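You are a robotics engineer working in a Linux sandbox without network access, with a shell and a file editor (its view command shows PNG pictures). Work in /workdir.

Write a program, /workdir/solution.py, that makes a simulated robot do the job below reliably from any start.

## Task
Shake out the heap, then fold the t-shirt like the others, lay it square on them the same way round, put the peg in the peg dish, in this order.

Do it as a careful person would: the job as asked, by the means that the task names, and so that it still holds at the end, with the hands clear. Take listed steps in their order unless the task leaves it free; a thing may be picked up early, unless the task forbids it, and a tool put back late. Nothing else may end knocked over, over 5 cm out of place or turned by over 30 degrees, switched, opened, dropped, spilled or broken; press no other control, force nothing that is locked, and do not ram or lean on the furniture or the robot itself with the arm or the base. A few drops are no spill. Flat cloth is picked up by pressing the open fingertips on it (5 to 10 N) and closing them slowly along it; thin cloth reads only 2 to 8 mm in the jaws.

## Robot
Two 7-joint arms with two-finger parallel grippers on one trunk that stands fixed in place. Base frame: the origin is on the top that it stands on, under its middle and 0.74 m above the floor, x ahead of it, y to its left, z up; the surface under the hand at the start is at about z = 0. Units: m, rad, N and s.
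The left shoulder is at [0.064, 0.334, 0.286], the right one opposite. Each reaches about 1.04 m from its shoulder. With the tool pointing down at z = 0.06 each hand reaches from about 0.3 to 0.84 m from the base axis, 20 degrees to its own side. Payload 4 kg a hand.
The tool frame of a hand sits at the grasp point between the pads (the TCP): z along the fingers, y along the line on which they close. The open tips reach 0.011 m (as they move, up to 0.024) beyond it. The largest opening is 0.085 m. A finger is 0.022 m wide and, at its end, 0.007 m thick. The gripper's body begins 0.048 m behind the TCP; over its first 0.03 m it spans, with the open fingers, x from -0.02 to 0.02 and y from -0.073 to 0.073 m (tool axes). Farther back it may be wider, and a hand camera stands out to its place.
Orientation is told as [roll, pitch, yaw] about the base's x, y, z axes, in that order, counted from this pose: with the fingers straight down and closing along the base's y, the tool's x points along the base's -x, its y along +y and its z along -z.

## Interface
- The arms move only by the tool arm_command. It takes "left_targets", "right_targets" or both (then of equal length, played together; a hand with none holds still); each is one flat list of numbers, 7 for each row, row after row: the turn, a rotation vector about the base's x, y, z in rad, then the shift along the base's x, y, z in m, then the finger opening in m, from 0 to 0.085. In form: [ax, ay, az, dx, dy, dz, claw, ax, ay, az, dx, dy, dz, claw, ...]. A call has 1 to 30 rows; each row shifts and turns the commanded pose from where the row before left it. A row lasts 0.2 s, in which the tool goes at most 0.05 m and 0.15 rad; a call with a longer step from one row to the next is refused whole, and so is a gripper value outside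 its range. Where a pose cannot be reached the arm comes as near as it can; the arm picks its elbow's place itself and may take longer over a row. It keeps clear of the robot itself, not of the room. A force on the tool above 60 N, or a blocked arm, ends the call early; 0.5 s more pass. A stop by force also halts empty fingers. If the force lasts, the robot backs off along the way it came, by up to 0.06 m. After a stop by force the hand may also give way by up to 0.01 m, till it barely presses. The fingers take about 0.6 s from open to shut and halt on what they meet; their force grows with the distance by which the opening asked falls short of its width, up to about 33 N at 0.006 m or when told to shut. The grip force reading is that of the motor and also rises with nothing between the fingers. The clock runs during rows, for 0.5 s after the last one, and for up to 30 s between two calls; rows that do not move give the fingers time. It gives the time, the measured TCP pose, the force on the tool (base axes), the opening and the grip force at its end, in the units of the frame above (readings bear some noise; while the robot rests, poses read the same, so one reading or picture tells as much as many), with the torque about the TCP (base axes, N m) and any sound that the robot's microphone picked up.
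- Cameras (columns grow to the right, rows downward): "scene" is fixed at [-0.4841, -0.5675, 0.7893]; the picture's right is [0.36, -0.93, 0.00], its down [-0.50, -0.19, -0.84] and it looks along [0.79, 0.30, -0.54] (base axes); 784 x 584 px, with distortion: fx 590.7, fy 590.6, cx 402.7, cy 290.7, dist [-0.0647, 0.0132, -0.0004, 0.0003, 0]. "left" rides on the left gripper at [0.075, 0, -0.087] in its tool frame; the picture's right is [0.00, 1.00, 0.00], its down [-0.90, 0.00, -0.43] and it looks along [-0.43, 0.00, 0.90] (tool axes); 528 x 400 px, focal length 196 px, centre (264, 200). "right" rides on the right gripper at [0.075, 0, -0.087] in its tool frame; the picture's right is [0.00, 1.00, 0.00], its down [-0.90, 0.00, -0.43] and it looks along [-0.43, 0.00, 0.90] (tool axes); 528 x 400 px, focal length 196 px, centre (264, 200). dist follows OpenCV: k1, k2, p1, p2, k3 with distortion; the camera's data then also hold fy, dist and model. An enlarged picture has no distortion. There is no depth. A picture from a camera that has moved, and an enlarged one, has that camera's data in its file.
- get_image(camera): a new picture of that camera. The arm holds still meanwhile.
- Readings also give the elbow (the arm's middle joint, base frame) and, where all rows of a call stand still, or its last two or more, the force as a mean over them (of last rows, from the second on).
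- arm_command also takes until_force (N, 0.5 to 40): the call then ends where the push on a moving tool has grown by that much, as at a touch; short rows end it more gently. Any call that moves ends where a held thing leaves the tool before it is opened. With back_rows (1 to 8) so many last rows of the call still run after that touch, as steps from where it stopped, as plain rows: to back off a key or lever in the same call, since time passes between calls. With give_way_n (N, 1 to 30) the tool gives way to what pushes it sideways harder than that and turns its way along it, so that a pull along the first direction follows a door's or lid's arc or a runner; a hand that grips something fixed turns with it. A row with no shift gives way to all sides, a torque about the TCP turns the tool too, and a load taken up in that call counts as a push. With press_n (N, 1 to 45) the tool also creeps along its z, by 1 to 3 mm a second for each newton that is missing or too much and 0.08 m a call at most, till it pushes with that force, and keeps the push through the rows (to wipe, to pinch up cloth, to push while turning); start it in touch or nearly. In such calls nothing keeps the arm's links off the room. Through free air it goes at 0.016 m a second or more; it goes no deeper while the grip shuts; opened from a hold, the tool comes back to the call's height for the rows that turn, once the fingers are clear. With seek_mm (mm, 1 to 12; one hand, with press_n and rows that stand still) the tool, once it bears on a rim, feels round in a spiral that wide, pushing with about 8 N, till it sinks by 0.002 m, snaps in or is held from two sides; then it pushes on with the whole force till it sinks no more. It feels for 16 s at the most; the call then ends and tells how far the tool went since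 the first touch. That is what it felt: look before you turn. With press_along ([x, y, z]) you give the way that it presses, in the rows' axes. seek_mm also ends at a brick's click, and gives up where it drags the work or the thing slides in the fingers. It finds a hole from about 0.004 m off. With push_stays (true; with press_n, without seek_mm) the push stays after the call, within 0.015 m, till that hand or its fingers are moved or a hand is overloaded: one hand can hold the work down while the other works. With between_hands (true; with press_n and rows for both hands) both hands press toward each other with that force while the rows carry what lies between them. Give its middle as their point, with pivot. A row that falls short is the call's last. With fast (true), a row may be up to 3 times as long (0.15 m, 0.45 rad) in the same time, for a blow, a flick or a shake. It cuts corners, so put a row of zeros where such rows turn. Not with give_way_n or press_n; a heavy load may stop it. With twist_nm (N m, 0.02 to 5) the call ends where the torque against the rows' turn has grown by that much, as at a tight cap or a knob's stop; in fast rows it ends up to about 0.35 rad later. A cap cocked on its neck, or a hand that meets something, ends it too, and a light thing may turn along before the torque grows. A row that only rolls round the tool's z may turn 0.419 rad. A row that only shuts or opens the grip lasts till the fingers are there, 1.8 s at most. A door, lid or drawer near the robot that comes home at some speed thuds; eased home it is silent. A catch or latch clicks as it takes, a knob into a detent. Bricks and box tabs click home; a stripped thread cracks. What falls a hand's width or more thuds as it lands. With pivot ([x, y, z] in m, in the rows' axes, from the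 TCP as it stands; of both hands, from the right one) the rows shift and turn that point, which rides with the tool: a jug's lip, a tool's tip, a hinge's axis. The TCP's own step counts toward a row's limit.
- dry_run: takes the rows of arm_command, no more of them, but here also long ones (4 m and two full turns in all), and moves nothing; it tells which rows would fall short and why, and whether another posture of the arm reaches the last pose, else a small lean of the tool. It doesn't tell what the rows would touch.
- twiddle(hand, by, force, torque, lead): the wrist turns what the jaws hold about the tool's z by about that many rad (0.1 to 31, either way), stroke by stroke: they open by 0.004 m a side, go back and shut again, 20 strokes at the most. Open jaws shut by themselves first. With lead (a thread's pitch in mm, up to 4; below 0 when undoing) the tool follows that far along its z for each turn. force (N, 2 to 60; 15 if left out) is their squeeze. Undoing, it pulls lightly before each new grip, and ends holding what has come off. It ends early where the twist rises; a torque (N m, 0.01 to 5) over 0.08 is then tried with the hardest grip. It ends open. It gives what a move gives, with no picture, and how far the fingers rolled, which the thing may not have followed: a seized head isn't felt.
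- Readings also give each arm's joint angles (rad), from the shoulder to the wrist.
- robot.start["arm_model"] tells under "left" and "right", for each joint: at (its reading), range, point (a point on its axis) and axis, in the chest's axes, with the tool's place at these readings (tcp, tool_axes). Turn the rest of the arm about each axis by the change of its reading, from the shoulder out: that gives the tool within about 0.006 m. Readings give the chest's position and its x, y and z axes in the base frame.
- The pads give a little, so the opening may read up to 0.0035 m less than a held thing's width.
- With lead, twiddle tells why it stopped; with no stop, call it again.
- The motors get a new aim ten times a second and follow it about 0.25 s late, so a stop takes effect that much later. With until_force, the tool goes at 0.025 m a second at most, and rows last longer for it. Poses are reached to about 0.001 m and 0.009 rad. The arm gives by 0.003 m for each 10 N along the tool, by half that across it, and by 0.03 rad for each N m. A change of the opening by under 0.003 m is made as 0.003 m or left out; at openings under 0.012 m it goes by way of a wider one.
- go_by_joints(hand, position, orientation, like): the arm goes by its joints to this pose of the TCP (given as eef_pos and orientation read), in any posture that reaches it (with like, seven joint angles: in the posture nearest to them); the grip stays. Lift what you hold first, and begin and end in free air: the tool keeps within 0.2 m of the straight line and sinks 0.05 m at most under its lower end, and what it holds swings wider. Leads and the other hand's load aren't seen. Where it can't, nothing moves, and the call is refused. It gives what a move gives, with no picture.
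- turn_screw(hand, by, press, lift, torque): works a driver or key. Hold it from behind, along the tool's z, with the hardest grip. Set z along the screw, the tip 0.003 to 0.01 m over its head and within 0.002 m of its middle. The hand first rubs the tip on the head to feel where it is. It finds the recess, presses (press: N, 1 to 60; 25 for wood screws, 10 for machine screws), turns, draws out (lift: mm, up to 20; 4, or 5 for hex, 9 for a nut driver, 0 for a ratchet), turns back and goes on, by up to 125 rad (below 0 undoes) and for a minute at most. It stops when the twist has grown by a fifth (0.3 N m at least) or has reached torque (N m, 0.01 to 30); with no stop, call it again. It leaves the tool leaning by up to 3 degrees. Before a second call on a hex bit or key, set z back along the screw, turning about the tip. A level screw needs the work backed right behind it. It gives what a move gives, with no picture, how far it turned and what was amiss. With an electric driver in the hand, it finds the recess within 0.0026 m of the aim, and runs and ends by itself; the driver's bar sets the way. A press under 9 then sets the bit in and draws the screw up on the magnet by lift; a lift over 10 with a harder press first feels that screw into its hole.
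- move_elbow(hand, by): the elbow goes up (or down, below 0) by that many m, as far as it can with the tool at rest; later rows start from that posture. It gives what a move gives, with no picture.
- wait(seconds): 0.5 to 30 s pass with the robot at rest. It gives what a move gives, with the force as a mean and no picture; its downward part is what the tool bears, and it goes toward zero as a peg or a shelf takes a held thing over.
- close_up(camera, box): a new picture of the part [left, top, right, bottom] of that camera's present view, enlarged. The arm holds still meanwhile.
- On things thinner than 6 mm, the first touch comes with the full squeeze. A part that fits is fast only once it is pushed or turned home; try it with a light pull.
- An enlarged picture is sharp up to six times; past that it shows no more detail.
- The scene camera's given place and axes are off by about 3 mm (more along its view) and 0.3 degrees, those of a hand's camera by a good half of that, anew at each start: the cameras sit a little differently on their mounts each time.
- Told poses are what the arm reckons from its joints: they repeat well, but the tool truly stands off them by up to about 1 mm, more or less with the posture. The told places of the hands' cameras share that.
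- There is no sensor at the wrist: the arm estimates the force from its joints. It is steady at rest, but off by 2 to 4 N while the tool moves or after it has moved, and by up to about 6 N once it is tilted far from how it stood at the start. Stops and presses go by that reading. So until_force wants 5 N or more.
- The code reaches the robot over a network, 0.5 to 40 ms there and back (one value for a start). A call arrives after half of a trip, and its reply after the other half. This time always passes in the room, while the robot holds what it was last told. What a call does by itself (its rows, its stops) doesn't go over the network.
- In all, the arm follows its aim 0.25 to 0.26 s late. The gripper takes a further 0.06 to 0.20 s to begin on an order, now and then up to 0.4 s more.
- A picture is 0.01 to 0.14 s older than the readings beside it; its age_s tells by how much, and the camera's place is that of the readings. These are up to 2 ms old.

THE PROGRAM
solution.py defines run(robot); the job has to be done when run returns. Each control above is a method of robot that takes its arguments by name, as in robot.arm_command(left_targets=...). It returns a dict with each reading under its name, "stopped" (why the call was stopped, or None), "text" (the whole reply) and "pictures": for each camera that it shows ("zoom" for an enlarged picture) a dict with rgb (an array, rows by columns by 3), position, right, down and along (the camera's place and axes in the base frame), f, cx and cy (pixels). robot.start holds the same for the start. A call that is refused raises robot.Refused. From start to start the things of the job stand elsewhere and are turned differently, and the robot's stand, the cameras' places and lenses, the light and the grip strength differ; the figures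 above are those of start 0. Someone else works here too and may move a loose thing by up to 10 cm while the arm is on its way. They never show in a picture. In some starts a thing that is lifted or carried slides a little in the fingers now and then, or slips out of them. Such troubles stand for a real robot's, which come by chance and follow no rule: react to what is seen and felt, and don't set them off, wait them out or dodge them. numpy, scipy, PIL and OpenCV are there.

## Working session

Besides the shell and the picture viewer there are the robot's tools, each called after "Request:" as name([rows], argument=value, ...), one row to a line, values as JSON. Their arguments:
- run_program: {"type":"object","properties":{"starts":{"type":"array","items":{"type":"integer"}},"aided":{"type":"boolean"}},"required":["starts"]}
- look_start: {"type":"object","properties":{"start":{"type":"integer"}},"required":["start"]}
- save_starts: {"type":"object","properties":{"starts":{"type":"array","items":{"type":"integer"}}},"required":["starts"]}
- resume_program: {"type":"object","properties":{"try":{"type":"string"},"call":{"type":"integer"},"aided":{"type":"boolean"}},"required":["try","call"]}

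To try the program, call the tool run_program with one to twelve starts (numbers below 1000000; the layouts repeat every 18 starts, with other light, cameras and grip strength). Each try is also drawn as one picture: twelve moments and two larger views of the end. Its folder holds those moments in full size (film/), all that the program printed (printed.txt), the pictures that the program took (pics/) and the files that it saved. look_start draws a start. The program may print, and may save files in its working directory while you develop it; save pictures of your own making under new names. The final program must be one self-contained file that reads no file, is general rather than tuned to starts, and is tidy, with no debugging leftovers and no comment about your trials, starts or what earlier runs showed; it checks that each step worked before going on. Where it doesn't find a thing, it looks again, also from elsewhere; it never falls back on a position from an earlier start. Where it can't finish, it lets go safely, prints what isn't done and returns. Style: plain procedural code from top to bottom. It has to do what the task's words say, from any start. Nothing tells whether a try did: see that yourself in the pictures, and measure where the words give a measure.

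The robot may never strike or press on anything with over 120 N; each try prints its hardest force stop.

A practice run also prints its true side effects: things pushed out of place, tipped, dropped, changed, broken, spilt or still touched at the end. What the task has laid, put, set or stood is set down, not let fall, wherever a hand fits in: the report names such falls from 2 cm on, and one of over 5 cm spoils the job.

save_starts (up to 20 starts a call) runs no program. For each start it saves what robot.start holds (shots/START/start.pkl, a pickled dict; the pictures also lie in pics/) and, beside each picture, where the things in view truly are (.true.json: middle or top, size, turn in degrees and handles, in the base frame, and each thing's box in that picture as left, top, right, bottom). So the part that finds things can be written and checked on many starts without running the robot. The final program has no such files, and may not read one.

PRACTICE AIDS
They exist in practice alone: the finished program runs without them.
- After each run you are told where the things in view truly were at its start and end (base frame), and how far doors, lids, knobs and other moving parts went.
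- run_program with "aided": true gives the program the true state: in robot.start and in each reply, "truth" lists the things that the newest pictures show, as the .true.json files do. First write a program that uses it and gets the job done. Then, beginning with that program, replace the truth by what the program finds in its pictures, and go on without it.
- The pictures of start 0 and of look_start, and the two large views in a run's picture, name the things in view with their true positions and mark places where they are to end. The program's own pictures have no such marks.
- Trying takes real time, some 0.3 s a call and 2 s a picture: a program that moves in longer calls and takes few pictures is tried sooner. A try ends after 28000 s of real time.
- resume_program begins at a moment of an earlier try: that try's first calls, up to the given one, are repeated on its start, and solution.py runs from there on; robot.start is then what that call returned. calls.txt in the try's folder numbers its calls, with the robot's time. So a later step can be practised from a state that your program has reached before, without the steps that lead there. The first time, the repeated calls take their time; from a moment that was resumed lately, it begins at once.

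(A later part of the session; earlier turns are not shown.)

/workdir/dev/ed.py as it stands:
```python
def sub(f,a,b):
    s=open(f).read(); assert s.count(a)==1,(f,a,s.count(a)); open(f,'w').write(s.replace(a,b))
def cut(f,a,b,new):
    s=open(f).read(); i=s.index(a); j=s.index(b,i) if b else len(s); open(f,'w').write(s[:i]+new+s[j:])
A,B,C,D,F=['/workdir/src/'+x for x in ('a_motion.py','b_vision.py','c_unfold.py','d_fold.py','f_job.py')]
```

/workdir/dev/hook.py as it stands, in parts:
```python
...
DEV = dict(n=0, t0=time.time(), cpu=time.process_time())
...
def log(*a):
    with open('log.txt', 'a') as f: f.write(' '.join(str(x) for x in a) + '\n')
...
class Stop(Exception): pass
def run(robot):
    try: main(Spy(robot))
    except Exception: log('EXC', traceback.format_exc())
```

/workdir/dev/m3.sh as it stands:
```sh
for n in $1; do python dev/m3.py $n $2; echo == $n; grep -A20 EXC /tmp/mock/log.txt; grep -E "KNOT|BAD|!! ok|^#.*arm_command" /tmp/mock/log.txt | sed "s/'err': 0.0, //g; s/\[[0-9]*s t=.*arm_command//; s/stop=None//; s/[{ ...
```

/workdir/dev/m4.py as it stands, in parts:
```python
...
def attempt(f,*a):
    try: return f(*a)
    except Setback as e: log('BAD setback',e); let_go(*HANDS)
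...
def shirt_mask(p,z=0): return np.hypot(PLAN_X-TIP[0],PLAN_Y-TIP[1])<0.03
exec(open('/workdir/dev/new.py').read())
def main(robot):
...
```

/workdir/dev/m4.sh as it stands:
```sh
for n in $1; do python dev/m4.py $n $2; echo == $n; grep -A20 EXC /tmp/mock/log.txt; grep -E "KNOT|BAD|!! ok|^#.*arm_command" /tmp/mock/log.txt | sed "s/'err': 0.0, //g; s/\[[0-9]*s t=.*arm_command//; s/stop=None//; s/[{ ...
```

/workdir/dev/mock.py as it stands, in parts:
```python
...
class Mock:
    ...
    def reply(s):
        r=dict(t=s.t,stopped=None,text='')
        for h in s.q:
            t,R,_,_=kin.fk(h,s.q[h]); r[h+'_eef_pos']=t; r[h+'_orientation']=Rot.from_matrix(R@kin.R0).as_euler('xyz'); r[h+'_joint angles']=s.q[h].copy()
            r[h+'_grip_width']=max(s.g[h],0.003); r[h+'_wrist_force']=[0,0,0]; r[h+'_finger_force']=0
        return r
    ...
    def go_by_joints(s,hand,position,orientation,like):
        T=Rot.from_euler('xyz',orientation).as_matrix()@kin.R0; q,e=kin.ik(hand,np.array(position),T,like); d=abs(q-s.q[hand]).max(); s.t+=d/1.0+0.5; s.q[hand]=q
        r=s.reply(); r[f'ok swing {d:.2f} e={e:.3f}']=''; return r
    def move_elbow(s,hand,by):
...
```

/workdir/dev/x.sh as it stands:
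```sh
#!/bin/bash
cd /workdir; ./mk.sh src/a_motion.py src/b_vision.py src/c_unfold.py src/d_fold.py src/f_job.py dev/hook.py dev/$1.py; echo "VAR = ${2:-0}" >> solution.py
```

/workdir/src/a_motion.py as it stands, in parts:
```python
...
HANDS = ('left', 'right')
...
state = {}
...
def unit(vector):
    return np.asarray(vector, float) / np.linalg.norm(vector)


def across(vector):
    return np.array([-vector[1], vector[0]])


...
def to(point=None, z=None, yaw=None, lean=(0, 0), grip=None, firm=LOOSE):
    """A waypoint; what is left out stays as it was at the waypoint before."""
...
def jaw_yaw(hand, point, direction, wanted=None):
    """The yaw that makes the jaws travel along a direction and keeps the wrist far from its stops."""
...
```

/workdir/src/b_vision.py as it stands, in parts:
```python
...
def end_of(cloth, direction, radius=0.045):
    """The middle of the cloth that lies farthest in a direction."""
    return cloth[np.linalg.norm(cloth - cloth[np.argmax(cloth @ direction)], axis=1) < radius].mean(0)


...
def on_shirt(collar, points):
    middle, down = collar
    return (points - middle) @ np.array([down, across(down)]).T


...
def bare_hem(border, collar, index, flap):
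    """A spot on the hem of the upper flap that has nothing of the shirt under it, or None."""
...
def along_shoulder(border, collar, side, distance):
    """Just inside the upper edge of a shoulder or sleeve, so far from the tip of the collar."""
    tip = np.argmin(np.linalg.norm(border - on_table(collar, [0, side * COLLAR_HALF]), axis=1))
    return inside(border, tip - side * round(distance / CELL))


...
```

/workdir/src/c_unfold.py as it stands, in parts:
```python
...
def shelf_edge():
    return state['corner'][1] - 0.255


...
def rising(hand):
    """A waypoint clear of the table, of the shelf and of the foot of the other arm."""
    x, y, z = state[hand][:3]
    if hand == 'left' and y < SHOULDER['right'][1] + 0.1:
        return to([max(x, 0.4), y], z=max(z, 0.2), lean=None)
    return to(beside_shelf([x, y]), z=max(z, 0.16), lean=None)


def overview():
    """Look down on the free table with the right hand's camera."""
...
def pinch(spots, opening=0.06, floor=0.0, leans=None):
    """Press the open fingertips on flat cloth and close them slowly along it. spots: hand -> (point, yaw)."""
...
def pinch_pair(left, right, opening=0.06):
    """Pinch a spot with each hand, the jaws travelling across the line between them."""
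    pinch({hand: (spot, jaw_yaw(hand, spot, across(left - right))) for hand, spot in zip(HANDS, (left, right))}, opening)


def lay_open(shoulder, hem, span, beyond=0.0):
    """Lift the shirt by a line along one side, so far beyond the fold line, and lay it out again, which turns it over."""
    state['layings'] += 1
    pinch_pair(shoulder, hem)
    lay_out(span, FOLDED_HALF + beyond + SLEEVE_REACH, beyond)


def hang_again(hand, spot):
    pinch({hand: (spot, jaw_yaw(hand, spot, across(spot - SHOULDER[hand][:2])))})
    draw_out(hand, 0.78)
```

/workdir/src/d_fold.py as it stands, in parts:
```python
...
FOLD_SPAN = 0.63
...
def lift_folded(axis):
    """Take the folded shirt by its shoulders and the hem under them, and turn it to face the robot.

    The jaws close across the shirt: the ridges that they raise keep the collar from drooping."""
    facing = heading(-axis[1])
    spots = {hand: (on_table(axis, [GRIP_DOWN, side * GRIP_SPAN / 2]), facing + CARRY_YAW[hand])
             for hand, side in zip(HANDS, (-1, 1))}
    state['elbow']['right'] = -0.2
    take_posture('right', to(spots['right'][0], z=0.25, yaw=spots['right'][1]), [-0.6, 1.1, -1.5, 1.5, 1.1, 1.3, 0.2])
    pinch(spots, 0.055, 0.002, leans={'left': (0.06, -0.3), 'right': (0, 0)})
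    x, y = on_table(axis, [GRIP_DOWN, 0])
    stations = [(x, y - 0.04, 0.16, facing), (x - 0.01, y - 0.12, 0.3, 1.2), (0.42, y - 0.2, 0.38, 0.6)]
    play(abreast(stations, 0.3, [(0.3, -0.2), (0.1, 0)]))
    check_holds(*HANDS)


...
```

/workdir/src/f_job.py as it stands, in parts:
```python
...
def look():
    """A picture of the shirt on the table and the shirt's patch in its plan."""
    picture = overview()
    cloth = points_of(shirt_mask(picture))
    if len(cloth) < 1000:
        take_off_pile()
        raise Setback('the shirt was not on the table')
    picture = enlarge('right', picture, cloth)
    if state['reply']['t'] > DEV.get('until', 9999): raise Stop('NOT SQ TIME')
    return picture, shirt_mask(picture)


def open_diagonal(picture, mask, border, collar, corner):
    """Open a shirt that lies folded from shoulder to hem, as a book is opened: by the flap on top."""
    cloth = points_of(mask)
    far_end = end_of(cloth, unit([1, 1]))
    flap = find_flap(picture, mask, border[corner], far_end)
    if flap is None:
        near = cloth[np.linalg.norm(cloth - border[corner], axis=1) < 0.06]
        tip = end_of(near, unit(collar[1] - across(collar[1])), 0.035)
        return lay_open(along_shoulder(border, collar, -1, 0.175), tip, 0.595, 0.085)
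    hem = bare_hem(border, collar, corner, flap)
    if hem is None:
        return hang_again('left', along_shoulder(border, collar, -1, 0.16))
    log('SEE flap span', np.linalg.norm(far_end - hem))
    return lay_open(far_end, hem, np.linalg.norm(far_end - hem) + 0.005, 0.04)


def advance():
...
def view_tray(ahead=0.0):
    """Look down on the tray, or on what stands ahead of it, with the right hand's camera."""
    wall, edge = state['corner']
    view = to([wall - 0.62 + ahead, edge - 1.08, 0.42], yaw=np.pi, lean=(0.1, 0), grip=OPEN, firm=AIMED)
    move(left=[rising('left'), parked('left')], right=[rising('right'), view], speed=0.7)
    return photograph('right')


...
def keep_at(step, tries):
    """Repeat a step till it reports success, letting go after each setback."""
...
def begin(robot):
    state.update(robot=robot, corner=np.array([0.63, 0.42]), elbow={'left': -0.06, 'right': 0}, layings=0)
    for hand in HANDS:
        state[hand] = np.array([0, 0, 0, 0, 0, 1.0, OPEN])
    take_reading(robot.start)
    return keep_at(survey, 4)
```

View /workdir/v/a.png

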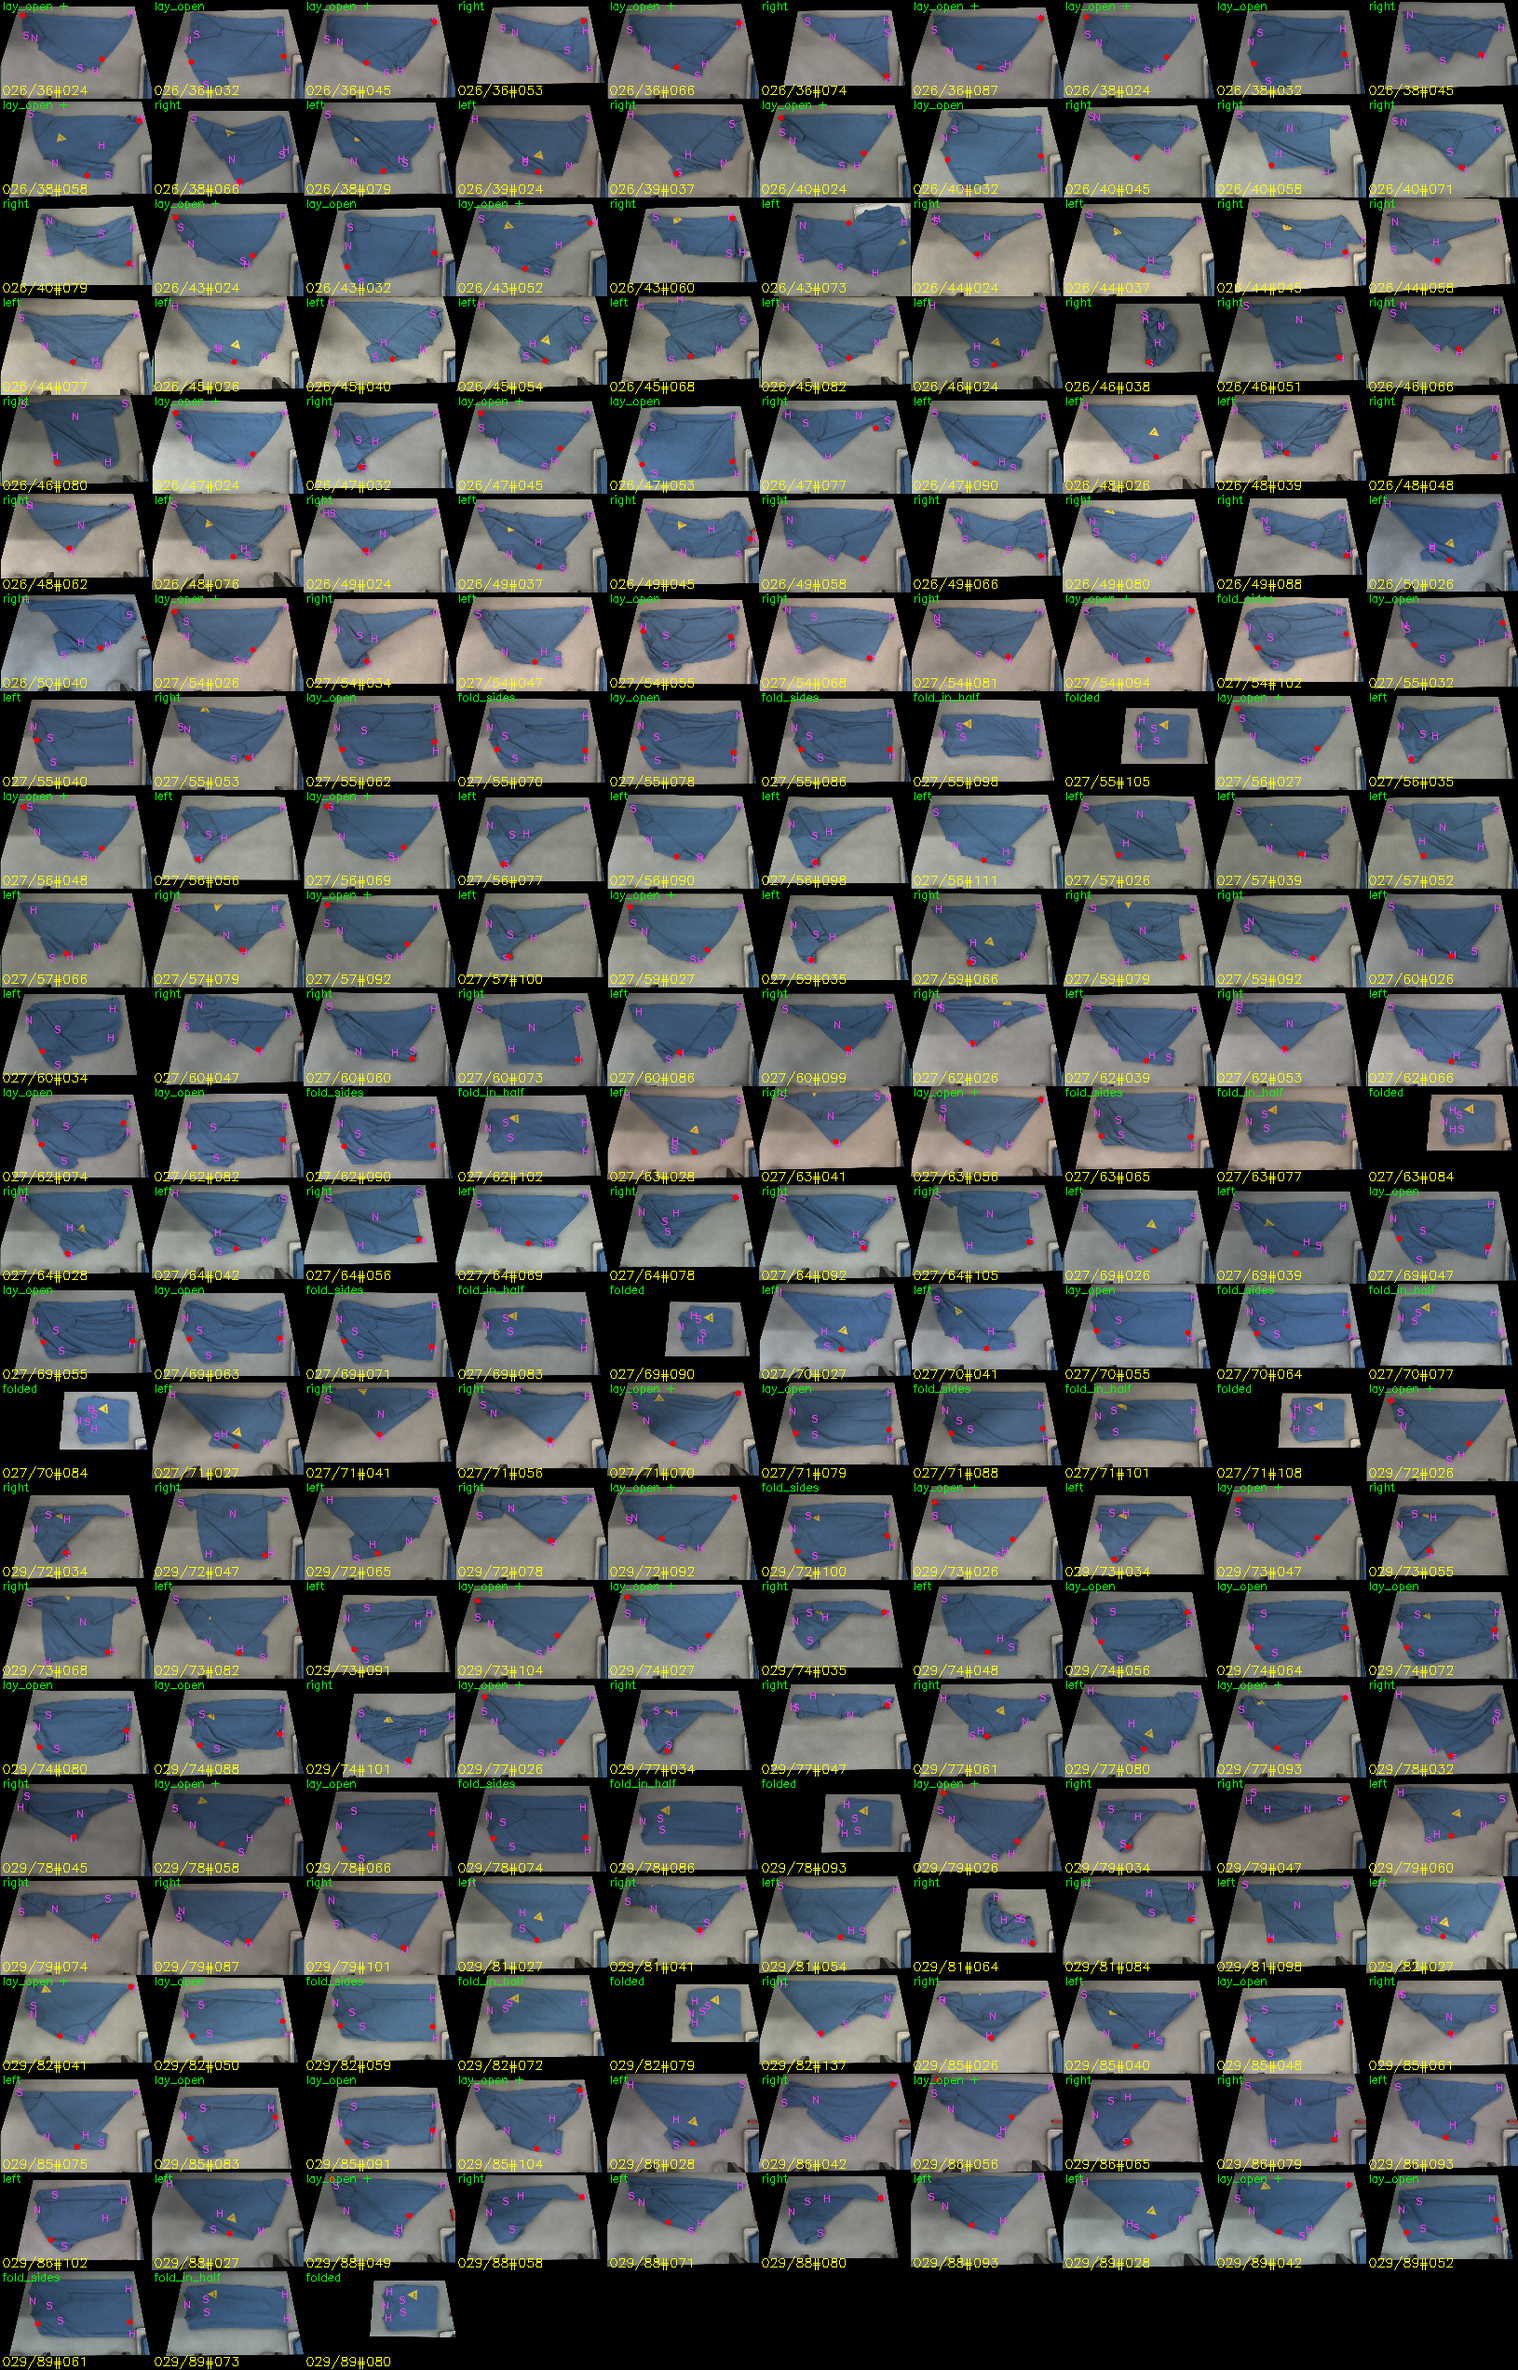

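```bash
cd /workdir && cat > /tmp/e3.py <<'EOF'
exec(open('dev/ed.py').read())
cut(F, "    if flap is None:\n", "    log('SEE flap span'", '''    near = cloth[np.linalg.norm(cloth - border[corner], axis=1) < 0.06]
    tip = end_of(near, unit(collar[1] - across(collar[1])), 0.035)
    if flap is None:
        return lay_open(along_shoulder(border, collar, -1, 0.175), tip, 0.595, 0.085)
    if on_shirt(collar, flap)[1] > -0.25:
        return lay_open(along_shoulder(border, collar, -1, 0.093), tip, FOLD_SPAN)
    hem = bare_hem(border, collar, corner, flap)
    if hem is None:
        return hang_again('left', along_shoulder(border, collar, -1, 0.16))
''')
s=open('dev/m4.py').read()
s=s[:s.index("exec(open('/workdir/dev/new.py')")]+'''
PILES={0:(0.35,-0.671,-3),1:(0.352,-0.581,-2),2:(0.359,-0.612,2),3:(0.37,-0.685,-3),5:(0.35,-0.59,4),6:(0.345,-0.585,-3),8:(0.358,-0.554,2),14:(0.30,-0.645,0),17:(0.225,-0.633,7.7),9:(0.25,-0.639,4.7),10:(0.239,-0.65,2.5),12:(0.252,-0.649,-2),16:(0.25,-0.658,2.5)}
def main(robot):
    begin(robot); overview(); A=np.array; wall,edge=state['corner']; far=min(wall-0.08,0.61)
    if 'R' in os.environ.get('DO','RT'):
        attempt(lay_open,A([far-0.015,shelf_edge()-0.0]),A([far-0.3,shelf_edge()-0.5]),0.58,0.04); overview()
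    if 'T' in os.environ.get('DO','RT'):
        ax=(A([min(wall-0.085,0.6)-0.16,shelf_edge()-0.26]),A([0,-1.0]))
        attempt(lift_folded,ax)
        x,y,t=PILES[n]; t=np.radians(t); pile=(A([x,y]),A([-np.cos(t),-np.sin(t)]))
        attempt(lay_on_pile,pile,0.0); view_tray(); view_tray(0.26)
run(Mock(n,globals()))
'''
open('dev/m4.py','w').write(s)
EOF
python /tmp/e3.py; sed -i 's/ | grep -v -E "begin|overview"/ | grep -v -E "begin"/' dev/m4.sh; grep -h "lay_out>let_go" -A2 runs/029_start{72,73,74,77,79,86,88}/log.txt | grep " l " | cut -c1-60 | sed -n '1~3p' | head -12; DO=R bash dev/m4.sh "0 1 5 17 14" xxx
```

```text
     l [0.604 0.214 0.075] o=[0.13 0.52] F=[-1.7, -1.8, 0.1]
     l [0.604 0.25  0.07 ] o=[0.12 0.63] F=[-1.8, -3.2, -0.8
     l [0.522 0.143 0.077] o=[0.08 0.46] F=[-1.2, -2.0, -0.6
     l [0.601 0.339 0.071] o=[0.2  0.58] F=[1.1, 0.1, 0.3] w
     l [0.601 0.331 0.073] o=[0.22 0.55] F=[0.9, 2.2, -0.3] 
     l [0.605 0.301 0.072] o=[0.11 0.64] F=[-0.5, -2.9, -1.8
     l [0.52  0.194 0.079] o=[0.09 0.49] F=[-0.3, -2.3, -2.1
     l [0.522 0.192 0.077] o=[0.09 0.48] F=[-0.3, -2.0, -1.7
     l [0.517 0.195 0.077] o=[0.2 0.4] F=[-0.4, 0.8, 0.3] w=
     l [0.599 0.299 0.072] o=[0.22 0.59] F=[-1.8, -1.8, -1.7
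     l [0.53  0.134 0.077] o=[-0.04  0.52] F=[2.8, -0.2, -2.
     l [0.601 0.209 0.073] o=[0.17 0.59] F=[2.8, -1.4, -0.7]
== 0
#4 overview rows=6 !! ok dt=2.1 arm=0.160 post=0.222 left room 0.132, j6 1.814, lim 0.186, right room 0.215, j6 1.589, lim 0.17
#6 attempt>lay_open>pinch_pair>pinch rows=10 !! ok dt=2.7 arm=0.174 post=0.256 left room 0.036, j6 0.732, lim 0.286, right room 0.083, j6 0.437, lim 0.186
#7 attempt>lay_open>pinch_pair>pinch rows=9 !! ok dt=2.3 arm=0.365 post=0.288 left room 0.037, j6 0.732, lim 1.024, right room 0.083, j6 0.437, lim 0.186
#8 attempt>lay_open>lay_out rows=20 !! ok dt=5.1 arm=0.298 post=0.185 left room 0.038, j6 0.771, lim 0.152, right room 0.111, j6 0.542, lim 0.194
#9 attempt>lay_open>lay_out rows=16 !! ok dt=3.7 arm=0.257 post=0.165 left room 0.032, j6 0.902, lim 0.147, right room 0.088, j6 0.818, lim 0.15
#10 attempt>lay_open>lay_out>let_go rows=6 !! ok dt=1.7 arm=0.322 post=0.288 left room 0.037, j6 0.902, lim 1.023, right room 0.087, j6 0.818, lim 0.953
#11 overview rows=6 !! ok dt=2.1 arm=0.208 post=0.222 left room 0.059, j6 1.026, lim 0.382, right room 0.087, j6 0.954, lim 0.264
== 1
#4 overview rows=5 !! ok dt=2.3 arm=0.151 post=0.232 left room 0.171, j6 1.668, lim 0.206, right room 0.212, j6 1.636, lim 0.189 !! ok swing 2.18 e=0.000 
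#7 attempt>lay_open>pinch_pair>pinch rows=10 !! ok dt=3.0 arm=0.185 post=0.274 left room 0.033, j6 0.579, lim 0.44, right room 0.084, j6 0.407, lim 0.247
#8 attempt>lay_open>pinch_pair>pinch rows=9 !! ok dt=2.3 arm=0.401 post=0.288 left room 0.035, j6 0.579, lim 0.879, right room 0.084, j6 0.407, lim 0.247
#9 attempt>lay_open>lay_out rows=20 !! ok dt=5.1 arm=0.354 post=0.273 left room 0.036, j6 0.631, lim 0.15, right room 0.113, j6 0.511, lim 0.15
#10 attempt>lay_open>lay_out rows=17 !! ok dt=3.9 arm=0.261 post=0.183 left room 0.034, j6 0.743, lim 0.135, right room 0.092, j6 0.874, lim 0.146
#11 attempt>lay_open>lay_out>let_go rows=6 !! ok dt=1.7 arm=0.353 post=0.288 left room 0.036, j6 0.743, lim 0.859, right room 0.091, j6 0.874, lim 0.993
#12 overview rows=7 !! ok dt=2.2 arm=0.192 post=0.235 left room 0.062, j6 0.87, lim 0.457, right room 0.092, j6 1.02, lim 0.224
== 5
#4 overview rows=6 !! ok dt=2.1 arm=0.156 post=0.233 left room 0.137, j6 1.812, lim 0.151, right room 0.209, j6 1.719, lim 0.149
#6 attempt>lay_open>pinch_pair>pinch rows=10 !! ok dt=2.7 arm=0.170 post=0.258 left room 0.038, j6 0.647, lim 0.293, right room 0.082, j6 0.512, lim 0.237
#7 attempt>lay_open>pinch_pair>pinch rows=9 !! ok dt=2.3 arm=0.376 post=0.288 left room 0.038, j6 0.647, lim 0.942, right room 0.082, j6 0.512, lim 0.237
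#8 attempt>lay_open>lay_out rows=20 !! ok dt=5.0 arm=0.307 post=0.184 left room 0.041, j6 0.69, lim 0.152, right room 0.11, j6 0.613, lim 0.145
#9 attempt>lay_open>lay_out rows=16 !! ok dt=3.7 arm=0.295 post=0.170 left room 0.032, j6 0.813, lim 0.147, right room 0.085, j6 0.871, lim 0.137
#10 attempt>lay_open>lay_out>let_go rows=6 !! ok dt=1.7 arm=0.362 post=0.288 left room 0.036, j6 0.813, lim 0.936, right room 0.081, j6 0.871, lim 0.996
#11 overview rows=6 !! ok dt=2.2 arm=0.229 post=0.231 left room 0.061, j6 0.935, lim 0.442, right room 0.082, j6 1.01, lim 0.25
== 17
#4 overview rows=7 !! ok dt=2.2 arm=0.155 post=0.222 left room 0.083, j6 1.836, lim 0.156, right room 0.188, j6 1.774, lim 0.13 !! ok swing 0.61 e=0.000 
#7 attempt>lay_open>pinch_pair>pinch rows=10 !! ok dt=2.7 arm=0.166 post=0.187 left room 0.038, j6 0.639, lim 0.272, right room 0.08, j6 0.554, lim 0.131
#8 attempt>lay_open>pinch_pair>pinch rows=9 !! ok dt=2.3 arm=0.294 post=0.256 left room 0.038, j6 0.639, lim 0.851, right room 0.08, j6 0.554, lim 0.131
#9 attempt>lay_open>lay_out rows=18 !! ok dt=4.8 arm=0.279 post=0.231 left room 0.034, j6 0.692, lim 0.174, right room 0.106, j6 0.669, lim 0.144
#10 attempt>lay_open>lay_out rows=15 !! ok dt=3.5 arm=0.204 post=0.195 left room 0.034, j6 0.744, lim 0.146, right room 0.038, j6 0.745, lim 0.151
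#11 attempt>lay_open>lay_out>let_go rows=6 !! ok dt=1.7 arm=0.313 post=0.248 left room 0.036, j6 0.744, lim 0.823, right room 0.037, j6 0.745, lim 0.777
#12 overview rows=7 !! ok dt=2.1 arm=0.181 post=0.217 left room 0.052, j6 0.893, lim 0.317, right room 0.034, j6 0.9, lim 0.266 !! ok swing 0.84 e=0.000 
== 14
#4 overview rows=7 !! ok dt=2.2 arm=0.269 post=0.216 left room 0.103, j6 1.416, lim 0.551, right room 0.212, j6 1.641, lim 0.148 !! ok swing 1.56 e=0.000 
#7 attempt>lay_open>pinch_pair>pinch rows=10 !! ok dt=2.7 arm=0.171 post=0.188 left room 0.038, j6 0.73, lim 0.267, right room 0.083, j6 0.394, lim 0.153
#8 attempt>lay_open>pinch_pair>pinch rows=9 !! ok dt=2.3 arm=0.361 post=0.288 left room 0.038, j6 0.73, lim 1.019, right room 0.083, j6 0.394, lim 0.153
#9 attempt>lay_open>lay_out rows=20 !! ok dt=5.2 arm=0.329 post=0.204 left room 0.034, j6 0.78, lim 0.162, right room 0.111, j6 0.504, lim 0.161
#10 attempt>lay_open>lay_out rows=16 !! ok dt=3.7 arm=0.247 post=0.201 left room 0.033, j6 0.546, lim 0.143, right room 0.036, j6 0.823, lim 0.187
#11 attempt>lay_open>lay_out>let_go rows=6 !! ok dt=1.7 arm=0.391 post=0.288 left room 0.037, j6 0.546, lim 0.813, right room 0.035, j6 0.823, lim 0.968
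#12 overview rows=6 !! ok dt=2.2 arm=0.230 post=0.217 left room 0.058, j6 0.682, lim 0.46, right room 0.035, j6 0.959, lim 0.264 !! ok swing 0.99 e=0.000 
```

```bash
cd /workdir && sed -i 's/A(\[far-0.015,shelf_edge()-0.0\]),A(\[far-0.3,shelf_edge()-0.5\])/A([far-0.005,shelf_edge()+0.085]),A([far-0.3,shelf_edge()-0.42])/' dev/m4.py && DO=R bash dev/m4.sh "0 1 17" "pinch_pair" "pinch|KNOT|BAD|=="; DO=T bash dev/m4.sh "0 1 8 3 17 9 12 14" xxx "BAD|==|lay_on|view_tray" | sed 's/attempt>//; s/left room/L/; s/right room/R/'
```

```text
== 0
KNOT r [ 0.31 -0.25 0.15 -0.14 -0.37 4.17] [ 0.34 0.38 -0.3 2.08 0.36 1.07 0.16]
KNOT r [ 0.31 -0.25 0.06 -0.13 -0.22 4.18] [ 0.27 0.53 -0.27 2.23 0.43 0.66 0.15]
KNOT r [ 0.31 -0.25 0.04 -0.12 -0.2 4.18] [ 0.29 0.59 -0.22 2.26 0.48 0.55 0.11]
KNOT l [0.6 0.07 0.15 0.37 0.32 1.07] [0.85 0.78 0.32 1.37 0.31 0.93 1.27]
KNOT l [0.6 0.26 0.06 0.35 0.6 1.04] [0.79 0.94 0.49 1.65 0.5 0.66 1.21]
KNOT l [0.6 0.26 0.04 0.34 0.58 1.04] [0.77 0.98 0.48 1.65 0.49 0.61 1.19]
#6 attempt>lay_open>pinch_pair>pinch rows=11 !! ok dt=2.9 arm=0.154 post=0.252 left room 0.035, j6 0.596, lim 0.285, right room 0.083, j6 0.495, lim 0.256
#7 attempt>lay_open>pinch_pair>pinch rows=9 !! ok dt=2.3 arm=0.290 post=0.288 left room 0.037, j6 0.596, lim 0.881, right room 0.083, j6 0.495, lim 0.256
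== 1
KNOT r [ 0.31 -0.14 0.15 -0.13 -0.27 4.16] [ 0.62 0.43 -0.17 1.93 0.18 1.08 0.12]
KNOT r [ 0.31 -0.14 0.06 -0.11 -0.19 4.18] [ 0.6 0.58 -0.15 2.07 0.23 0.72 0.11]
KNOT r [ 0.31 -0.14 0.04 -0.11 -0.18 4.18] [ 0.61 0.64 -0.14 2.09 0.25 0.64 0.09]
KNOT l [0.6 0.18 0.15 0.09 0.45 4.11] [ 0.77 0.88 0.56 1.23 0.03 1.19 -1.33]
KNOT l [0.6 0.37 0.06 0.32 0.58 4.18] [ 0.75 0.97 0.75 1.78 0.14 0.4 -1.47]
KNOT l [0.6 0.37 0.04 0.3 0.51 4.18] [ 0.65 0.96 0.66 1.77 0.12 0.37 -1.43]
#7 attempt>lay_open>pinch_pair>pinch rows=15 !! BAD dt=3.6 arm=0.133 post=0.267 left room 0.005, j6 0.343, lim 0.397, right room 0.083, j6 0.594, lim 0.249
#8 attempt>lay_open>pinch_pair>pinch rows=9 !! ok dt=2.3 arm=0.255 post=0.288 left room 0.033, j6 0.343, lim 0.742, right room 0.083, j6 0.594, lim 0.434
== 17
KNOT r [ 0.26 -0.25 0.15 -0.16 -0.37 4.17] [ 0.27 0.33 -0.47 2.19 0.34 1.06 0.06]
KNOT r [ 0.26 -0.25 0.06 -0.13 -0.22 4.18] [ 0.25 0.5 -0.38 2.37 0.51 0.6 -0.04]
KNOT r [ 0.26 -0.25 0.04 -0.13 -0.22 4.18] [ 0.31 0.58 -0.31 2.38 0.59 0.51 -0.11]
KNOT l [0.56 0.07 0.15 0.52 0.35 1.06] [1.27 0.8 0.79 1.66 0.1 0.68 1.31]
KNOT l [0.56 0.25 0.06 0.4 0.69 1.04] [1.11 1.05 0.84 1.82 0.19 0.52 1.35]
KNOT l [0.56 0.25 0.04 0.37 0.63 1.04] [1.04 1.05 0.78 1.82 0.17 0.47 1.37]
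#7 attempt>lay_open>pinch_pair>pinch rows=12 !! ok dt=2.9 arm=0.129 post=0.172 left room 0.037, j6 0.478, lim 0.268, right room 0.082, j6 0.446, lim 0.133
#8 attempt>lay_open>pinch_pair>pinch rows=9 !! ok dt=2.3 arm=0.227 post=0.234 left room 0.041, j6 0.478, lim 0.719, right room 0.082, j6 0.446, lim 0.133
== 0
#10 lay_on_pile rows=10 !! ok dt=2.5 arm=0.172 post=0.161 L 0.111, j6 0.617, lim 0.682, R 0.116, j6 1.758, lim 0.126
#11 lay_on_pile rows=8 !! ok dt=2.1 arm=0.174 post=0.113 L 0.088, j6 0.688, lim 0.467, R 0.079, j6 1.606, lim 0.148
#12 lay_on_pile rows=4 !! ok dt=1.3 arm=0.227 post=0.142 L 0.104, j6 0.572, lim 0.514, R 0.079, j6 1.469, lim 0.446
#13 lay_on_pile>sweep_off rows=6 !! ok dt=1.7 arm=0.234 post=0.150 L 0.096, j6 0.525, lim 0.63, R 0.047, j6 1.472, lim 0.466
#14 view_tray rows=9 !! ok dt=2.3 arm=0.263 post=0.203 L 0.129, j6 0.537, lim 0.143, R 0.043, j6 1.545, lim 0.113
#16 view_tray rows=3 !! ok dt=1.4 arm=0.421 post=0.226 L 0.129, j6 1.886, lim 0.147, R 0.188, j6 1.786, lim 0.124
== 1
#11 lay_on_pile rows=10 !! ok dt=2.5 arm=0.150 post=0.136 L 0.152, j6 0.741, lim 0.731, R 0.092, j6 1.745, lim 0.111
#12 lay_on_pile rows=8 !! ok dt=2.1 arm=0.153 post=0.090 L 0.164, j6 0.741, lim 0.774, R 0.058, j6 1.564, lim 0.142
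#13 lay_on_pile rows=3 !! ok dt=1.1 arm=0.221 post=0.121 L 0.125, j6 0.912, lim 0.921, R 0.05, j6 1.436, lim 0.49
#14 lay_on_pile>sweep_off rows=6 !! ok dt=1.7 arm=0.228 post=0.130 L 0.121, j6 0.867, lim 0.906, R 0.034, j6 1.438, lim 0.507
#15 view_tray rows=9 !! ok dt=2.3 arm=0.285 post=0.180 L 0.17, j6 0.834, lim 0.142, R 0.034, j6 1.483, lim 0.106
#17 view_tray rows=3 !! ok dt=1.5 arm=0.474 post=0.239 L 0.17, j6 1.886, lim 0.146, R 0.181, j6 1.656, lim 0.117
== 8
#10 lay_on_pile rows=10 !! ok dt=2.5 arm=0.142 post=0.129 L 0.165, j6 0.734, lim 0.702, R 0.109, j6 1.745, lim 0.109
#11 lay_on_pile rows=8 !! ok dt=2.1 arm=0.145 post=0.093 L 0.171, j6 0.74, lim 0.733, R 0.08, j6 1.561, lim 0.141
#12 lay_on_pile rows=3 !! ok dt=1.1 arm=0.216 post=0.121 L 0.129, j6 0.92, lim 0.885, R 0.051, j6 1.436, lim 0.494
#13 lay_on_pile>sweep_off rows=6 !! ok dt=1.7 arm=0.226 post=0.126 L 0.124, j6 0.878, lim 0.873, R 0.05, j6 1.438, lim 0.488
#14 view_tray rows=8 !! ok dt=2.1 arm=0.284 post=0.177 L 0.162, j6 0.86, lim 0.148, R 0.034, j6 1.505, lim 0.098
#16 view_tray rows=3 !! ok dt=1.5 arm=0.474 post=0.239 L 0.162, j6 1.889, lim 0.149, R 0.182, j6 1.667, lim 0.112
== 3
#10 lay_on_pile rows=10 !! ok dt=2.5 arm=0.183 post=0.169 L 0.116, j6 0.515, lim 0.624, R 0.103, j6 1.759, lim 0.13
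#11 lay_on_pile rows=8 !! ok dt=2.1 arm=0.185 post=0.125 L 0.077, j6 0.596, lim 0.297, R 0.069, j6 1.602, lim 0.149
#12 lay_on_pile rows=4 !! ok dt=1.3 arm=0.228 post=0.154 L 0.098, j6 0.459, lim 0.449, R 0.069, j6 1.467, lim 0.45
#13 lay_on_pile>sweep_off rows=6 !! ok dt=1.7 arm=0.235 post=0.167 L 0.091, j6 0.437, lim 0.545, R 0.036, j6 1.469, lim 0.467
#14 view_tray rows=9 !! ok dt=2.3 arm=0.261 post=0.212 L 0.129, j6 0.456, lim 0.144, R 0.034, j6 1.525, lim 0.116
#16 view_tray rows=3 !! ok dt=1.4 arm=0.421 post=0.226 L 0.13, j6 1.886, lim 0.147, R 0.187, j6 1.785, lim 0.126
== 17
#11 lay_on_pile rows=10 !! ok dt=2.6 arm=0.170 post=0.131 L 0.07, j6 0.936, lim 0.731, R 0.053, j6 1.658, lim 0.245
#12 lay_on_pile rows=9 !! ok dt=2.3 arm=0.149 post=0.097 L 0.048, j6 0.955, lim 0.646, R 0.14, j6 1.444, lim 0.354
#13 lay_on_pile rows=3 !! ok dt=1.1 arm=0.162 post=0.100 L 0.075, j6 0.83, lim 0.634, R 0.131, j6 1.457, lim 0.473
#14 lay_on_pile>sweep_off rows=6 !! ok dt=1.7 arm=0.155 post=0.089 L 0.107, j6 0.837, lim 0.872, R 0.083, j6 1.568, lim 0.401
#15 view_tray rows=9 !! ok dt=2.3 arm=0.210 post=0.131 L 0.073, j6 0.844, lim 0.162, R 0.084, j6 1.543, lim 0.059
#17 view_tray rows=3 !! ok dt=1.4 arm=0.418 post=0.223 L 0.073, j6 1.868, lim 0.163, R 0.191, j6 1.776, lim 0.095
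== 9
#11 lay_on_pile rows=11 !! ok dt=2.7 arm=0.170 post=0.134 L 0.071, j6 0.919, lim 0.705, R 0.054, j6 1.669, lim 0.245
#12 lay_on_pile rows=9 !! ok dt=2.3 arm=0.149 post=0.093 L 0.054, j6 0.947, lim 0.59, R 0.13, j6 1.447, lim 0.348
#13 lay_on_pile rows=4 !! ok dt=1.3 arm=0.182 post=0.099 L 0.079, j6 0.823, lim 0.56, R 0.12, j6 1.454, lim 0.501
#14 lay_on_pile>sweep_off rows=6 !! ok dt=1.7 arm=0.177 post=0.092 L 0.096, j6 0.827, lim 0.764, R 0.074, j6 1.541, lim 0.422
#15 view_tray rows=9 !! ok dt=2.3 arm=0.230 post=0.140 L 0.072, j6 0.798, lim 0.158, R 0.075, j6 1.525, lim 0.059
#17 view_tray rows=3 !! ok dt=1.4 arm=0.423 post=0.225 L 0.072, j6 1.88, lim 0.159, R 0.191, j6 1.766, lim 0.094
== 12
#11 lay_on_pile rows=11 !! ok dt=2.7 arm=0.170 post=0.135 L 0.07, j6 0.874, lim 0.691, R 0.054, j6 1.711, lim 0.26
#12 lay_on_pile rows=9 !! ok dt=2.3 arm=0.155 post=0.083 L 0.048, j6 0.98, lim 0.464, R 0.128, j6 1.465, lim 0.34
#13 lay_on_pile rows=3 !! ok dt=1.1 arm=0.189 post=0.101 L 0.077, j6 0.833, lim 0.502, R 0.111, j6 1.468, lim 0.53
#14 lay_on_pile>sweep_off rows=6 !! ok dt=1.7 arm=0.189 post=0.093 L 0.095, j6 0.836, lim 0.662, R 0.071, j6 1.512, lim 0.437
#15 view_tray rows=9 !! ok dt=2.3 arm=0.239 post=0.142 L 0.072, j6 0.821, lim 0.16, R 0.072, j6 1.54, lim 0.063
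#17 view_tray rows=3 !! ok dt=1.4 arm=0.423 post=0.225 L 0.073, j6 1.879, lim 0.16, R 0.19, j6 1.762, lim 0.097
== 14
#11 lay_on_pile rows=11 !! ok dt=2.7 arm=0.172 post=0.138 L 0.109, j6 0.89, lim 0.691, R 0.096, j6 1.706, lim 0.257
#12 lay_on_pile rows=9 !! ok dt=2.3 arm=0.158 post=0.088 L 0.086, j6 0.975, lim 0.488, R 0.134, j6 1.454, lim 0.345
#13 lay_on_pile rows=4 !! ok dt=1.3 arm=0.205 post=0.110 L 0.11, j6 0.824, lim 0.474, R 0.119, j6 1.45, lim 0.574
#14 lay_on_pile>sweep_off rows=6 !! ok dt=1.7 arm=0.209 post=0.108 L 0.111, j6 0.789, lim 0.573, R 0.079, j6 1.468, lim 0.475
#15 view_tray rows=9 !! ok dt=2.3 arm=0.249 post=0.155 L 0.09, j6 0.748, lim 0.162, R 0.077, j6 1.561, lim 0.077
#17 view_tray rows=3 !! ok dt=1.4 arm=0.417 post=0.224 L 0.091, j6 1.869, lim 0.163, R 0.189, j6 1.783, lim 0.103
```

```bash
cd /workdir && cat > /tmp/e4.py <<'EOF'
exec(open('dev/ed.py').read())
sub(C, "    pinch({hand: (spot, jaw_yaw(hand, spot, across(left - right))) for hand, spot in zip(HANDS, (left, right))}, opening)",
"    pinch({'left': (left, jaw_yaw('left', left, across(left - right), np.pi / 2)),\n           'right': (right, jaw_yaw('right', right, across(left - right)))}, opening)")
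sub('dev/mock.py', "s.t+=d/1.0+0.5; s.q[hand]=q\n        r=s.reply(); r[f'ok swing {d:.2f} e={e:.3f}']=''", "s.t+=d/1.0+0.5; sp=s.G['arm_spheres'](hand,np.linspace(s.q[hand],q,15),np.full(15,0.085)); c=s.G['room_clearance'](sp).min(); s.q[hand]=q\n        r=s.reply(); r[f'ok swing {d:.2f} e={e:.3f} room={c:.3f} q={q.round(1)} tcpx={sp[:,-1,0].max():.2f} low={sp[:,-1,2].min():.2f}']=''")
EOF
python /tmp/e4.py; DO=RT bash dev/m4.sh "0 1 17" xxx "swing|BAD|==|lift_f" | sed 's/attempt>//; s/left room/L/; s/right room/R/'; grep -A1 "take_posture" /tmp/mock/log.txt | head; grep "swing" /tmp/mock/log.txt
```

```text
== 0
#11 overview rows=6 !! ok dt=2.1 arm=0.178 post=0.227 L 0.055, j6 1.039, lim 0.266, R 0.089, j6 0.95, lim 0.263 !! ok swing 1.42 e=0.000 room=0.091 q=[-0.3 1. -1.5 1.3 1. 1.
#14 lift_folded>pinch rows=9 !! ok dt=2.6 arm=0.220 post=0.231 L 0.085, j6 0.523, lim 0.385, R 0.075, j6 1.353, lim 0.382
#15 lift_folded>pinch rows=8 !! ok dt=2.1 arm=0.220 post=0.231 L 0.085, j6 0.523, lim 0.926, R 0.075, j6 1.353, lim 0.68
#16 lift_folded rows=10 !! ok dt=2.5 arm=0.206 post=0.197 L 0.106, j6 0.553, lim 0.87, R 0.095, j6 1.368, lim 0.285
== 1
#4 overview rows=5 !! ok dt=2.3 arm=0.151 post=0.232 L 0.171, j6 1.668, lim 0.206, R 0.212, j6 1.636, lim 0.189 !! ok swing 2.18 e=0.000 room=0.284 q=[ 0.8 0.2 -0.1 1.1 0.1 
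#12 overview rows=7 !! ok dt=2.2 arm=0.196 post=0.239 L 0.069, j6 0.979, lim 0.444, R 0.096, j6 1.007, lim 0.225 !! ok swing 1.61 e=0.000 room=0.098 q=[-0. 1. -1.4 1.1 1. 1.
#15 lift_folded>pinch rows=9 !! ok dt=2.6 arm=0.220 post=0.247 L 0.084, j6 0.395, lim 0.567, R 0.075, j6 1.372, lim 0.356
#16 lift_folded>pinch rows=8 !! ok dt=2.1 arm=0.220 post=0.273 L 0.084, j6 0.395, lim 0.642, R 0.075, j6 1.372, lim 0.66
#17 lift_folded rows=10 !! ok dt=2.5 arm=0.207 post=0.245 L 0.105, j6 0.425, lim 0.643, R 0.095, j6 1.386, lim 0.297
== 17
#4 overview rows=7 !! ok dt=2.2 arm=0.155 post=0.222 L 0.083, j6 1.836, lim 0.156, R 0.188, j6 1.774, lim 0.13 !! ok swing 0.61 e=0.000 room=0.081 q=[ 1.8 0.2 1. 1.5 -0.2 1.
#12 overview rows=7 !! ok dt=2.1 arm=0.186 post=0.217 L 0.056, j6 0.84, lim 0.333, R 0.035, j6 0.922, lim 0.266 !! ok swing 0.82 e=0.000 room=0.079 q=[ 1.8 0.2 1. 1.5 -0.2 1
#16 lift_folded>pinch rows=9 !! ok dt=2.6 arm=0.220 post=0.126 L 0.09, j6 0.598, lim 0.324, R 0.043, j6 1.317, lim 0.428
#17 lift_folded>pinch rows=8 !! ok dt=2.1 arm=0.220 post=0.129 L 0.09, j6 0.598, lim 0.817, R 0.068, j6 1.317, lim 0.716
#18 lift_folded rows=10 !! ok dt=2.5 arm=0.206 post=0.097 L 0.11, j6 0.625, lim 0.821, R 0.043, j6 1.331, lim 0.311
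#5 [0s t=7.6 cpu=0.00] go_by_joints overview>settle_left_elbow>take_posture rows=0 stop=None 
     l [0.19 0.06 0.38] o=[-0.25  0.2 ] F=[0, 0, 0] w=0.085 f=0 q=[ 1.75  0.24  0.97  1.5  -0.23  1.83  0.35]
--
#13 [1s t=26.4 cpu=0.00] go_by_joints overview>settle_left_elbow>take_posture rows=0 stop=None 
     l [0.19 0.06 0.38] o=[-0.25  0.2 ] F=[0, 0, 0] w=0.085 f=0 q=[ 1.75  0.24  0.97  1.5  -0.23  1.83  0.35]
--
#15 [1s t=28.3 cpu=0.00] go_by_joints attempt>lift_folded>take_posture rows=0 stop=None 
     r [ 0.505 -0.175  0.25 ] o=[0. 0.] F=[0, 0, 0] w=0.085 f=0 q=[-0.36  0.95 -1.57  1.46  0.96  1.63  0.44]
     !! ok swing 0.61 e=0.000 room=0.081 q=[ 1.8  0.2  1.   1.5 -0.2  1.8  0.4] tcpx=0.19 low=0.38 
     !! ok swing 0.82 e=0.000 room=0.079 q=[ 1.8  0.2  1.   1.5 -0.2  1.8  0.4] tcpx=0.19 low=0.38 
     !! ok swing 1.42 e=0.000 room=0.039 q=[-0.4  1.  -1.6  1.5  1.   1.6  0.4] tcpx=0.52 low=0.24 
```

```bash
cd /workdir && cat > /tmp/e5.py <<'EOF'
exec(open('dev/ed.py').read())
sub(D, "to(spots['right'][0], z=0.25,", "to(spots['right'][0] - [0.06, 0.03], z=0.28,")
sub(F, "    if state['reply']['t'] > DEV.get('until', 9999): raise Stop('NOT SQ TIME')\n", "")
EOF
python /tmp/e5.py; cat > dev/main2.py <<'EOF'
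def timed(name, limit):
    inner = globals()[name]
    def outer(*a, **k):
        if state['reply']['t'] > limit: raise Stop('NOT SQ TIME')
        return inner(*a, **k)
    globals()[name] = outer
def main(robot):
    for name, limit in (('hang_again', 190), ('take_heap', 190), ('lay_open', 240), ('take_off_pile', 0)): timed(name, limit)
    DEV['snap'] = 'lay_on_pile>call|lift_folded>call'
    begin(robot)
    try:
        if keep_at(stack_shirt, 25): log('STACKED')
    except Stop as e:
        log(str(e))
EOF
DO=RT bash dev/m4.sh "1 17 9" xxx "BAD|==" ; bash dev/m3.sh "0 1 9 14" xxx "BAD|=="; bash dev/x.sh main2
```

```text
== 1
== 17
== 9
== 0
== 1
== 9
#60 overview rows=11 !! BAD dt=2.7 arm=0.118 post=0.092 left room 0.088, j6 0.275, lim 0.522, right room 0.027, j6 0.495, lim 0.267 !! ok swing 0.98 e=0.000 room=0.094 q=
== 14
```

```bash
cd /workdir && python dev/m3.py 9 xxx; grep -A2 -E "^#(59|60) " /tmp/mock/log.txt | cut -c1-150; sed -i "s/    if hand == 'left' and y < SHOULDER\['right'\]\[1\] + 0.1:/    if hand == 'left' and y < SHOULDER['right'][1] + 0.1 and x < 0.29:/; s/return to(\[max(x, 0.4), y\], z=max(z, 0.2), lean=None)/return to([0.38, y], z=max(z, 0.2), lean=None)/" src/c_unfold.py;  bash dev/m3.sh "9 17 10" xxx "BAD|=="; DO=T bash dev/m4.sh "0 1 8 17 9" xxx "BAD|=="
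```

```text
#59 [6s t=134.4 cpu=0.06] arm_command attempt>fold_in_half>sweep_off rows=6 stop=None 
     l [ 0.278 -0.464  0.09 ] o=[ 0.02 -0.38] F=[0, 0, 0] w=0.03 f=0 q=[ 1.38  1.26  0.54  0.49 -0.68  1.11 -1.08] 
     r [ 0.52  -0.464  0.09 ] o=[ 0.23 -0.18] F=[0, 0, 0] w=0.03 f=0 q=[-0.44  0.58 -0.33  1.99  0.78  0.45 -0.5 ]
--
#60 [6s t=137.1 cpu=0.13] arm_command overview rows=11 stop=None 
     l [0.19  0.066 0.38 ] o=[0.09 0.03] F=[0, 0, 0] w=0.085 f=0 q=[ 1.9  -0.09  0.64  1.7   0.14  1.52 -0.16] 
     r [ 0.33  -0.149  0.5  ] o=[0.14 0.01] F=[0, 0, 0] w=0.085 f=0 q=[-0.41 -0.   -1.05  1.25  0.07  1.77 -0.62]
== 9
#60 overview rows=10 !! BAD dt=2.5 arm=0.125 post=0.094 left room 0.089, j6 0.449, lim 0.523, right room 0.033, j6 0.462, lim 0.269 !! ok swing 0.99 e=0.000 room=0.094 q=
== 17
#60 overview rows=10 !! BAD dt=2.5 arm=0.121 post=0.093 left room 0.086, j6 0.429, lim 0.53, right room 0.033, j6 0.459, lim 0.267 !! ok swing 0.96 e=0.000 room=0.094 q=[
== 10
#60 overview rows=10 !! BAD dt=2.5 arm=0.123 post=0.093 left room 0.088, j6 0.442, lim 0.527, right room 0.033, j6 0.46, lim 0.269 !! ok swing 0.98 e=0.000 room=0.094 q=[
== 0
== 1
== 8
== 17
== 9
```

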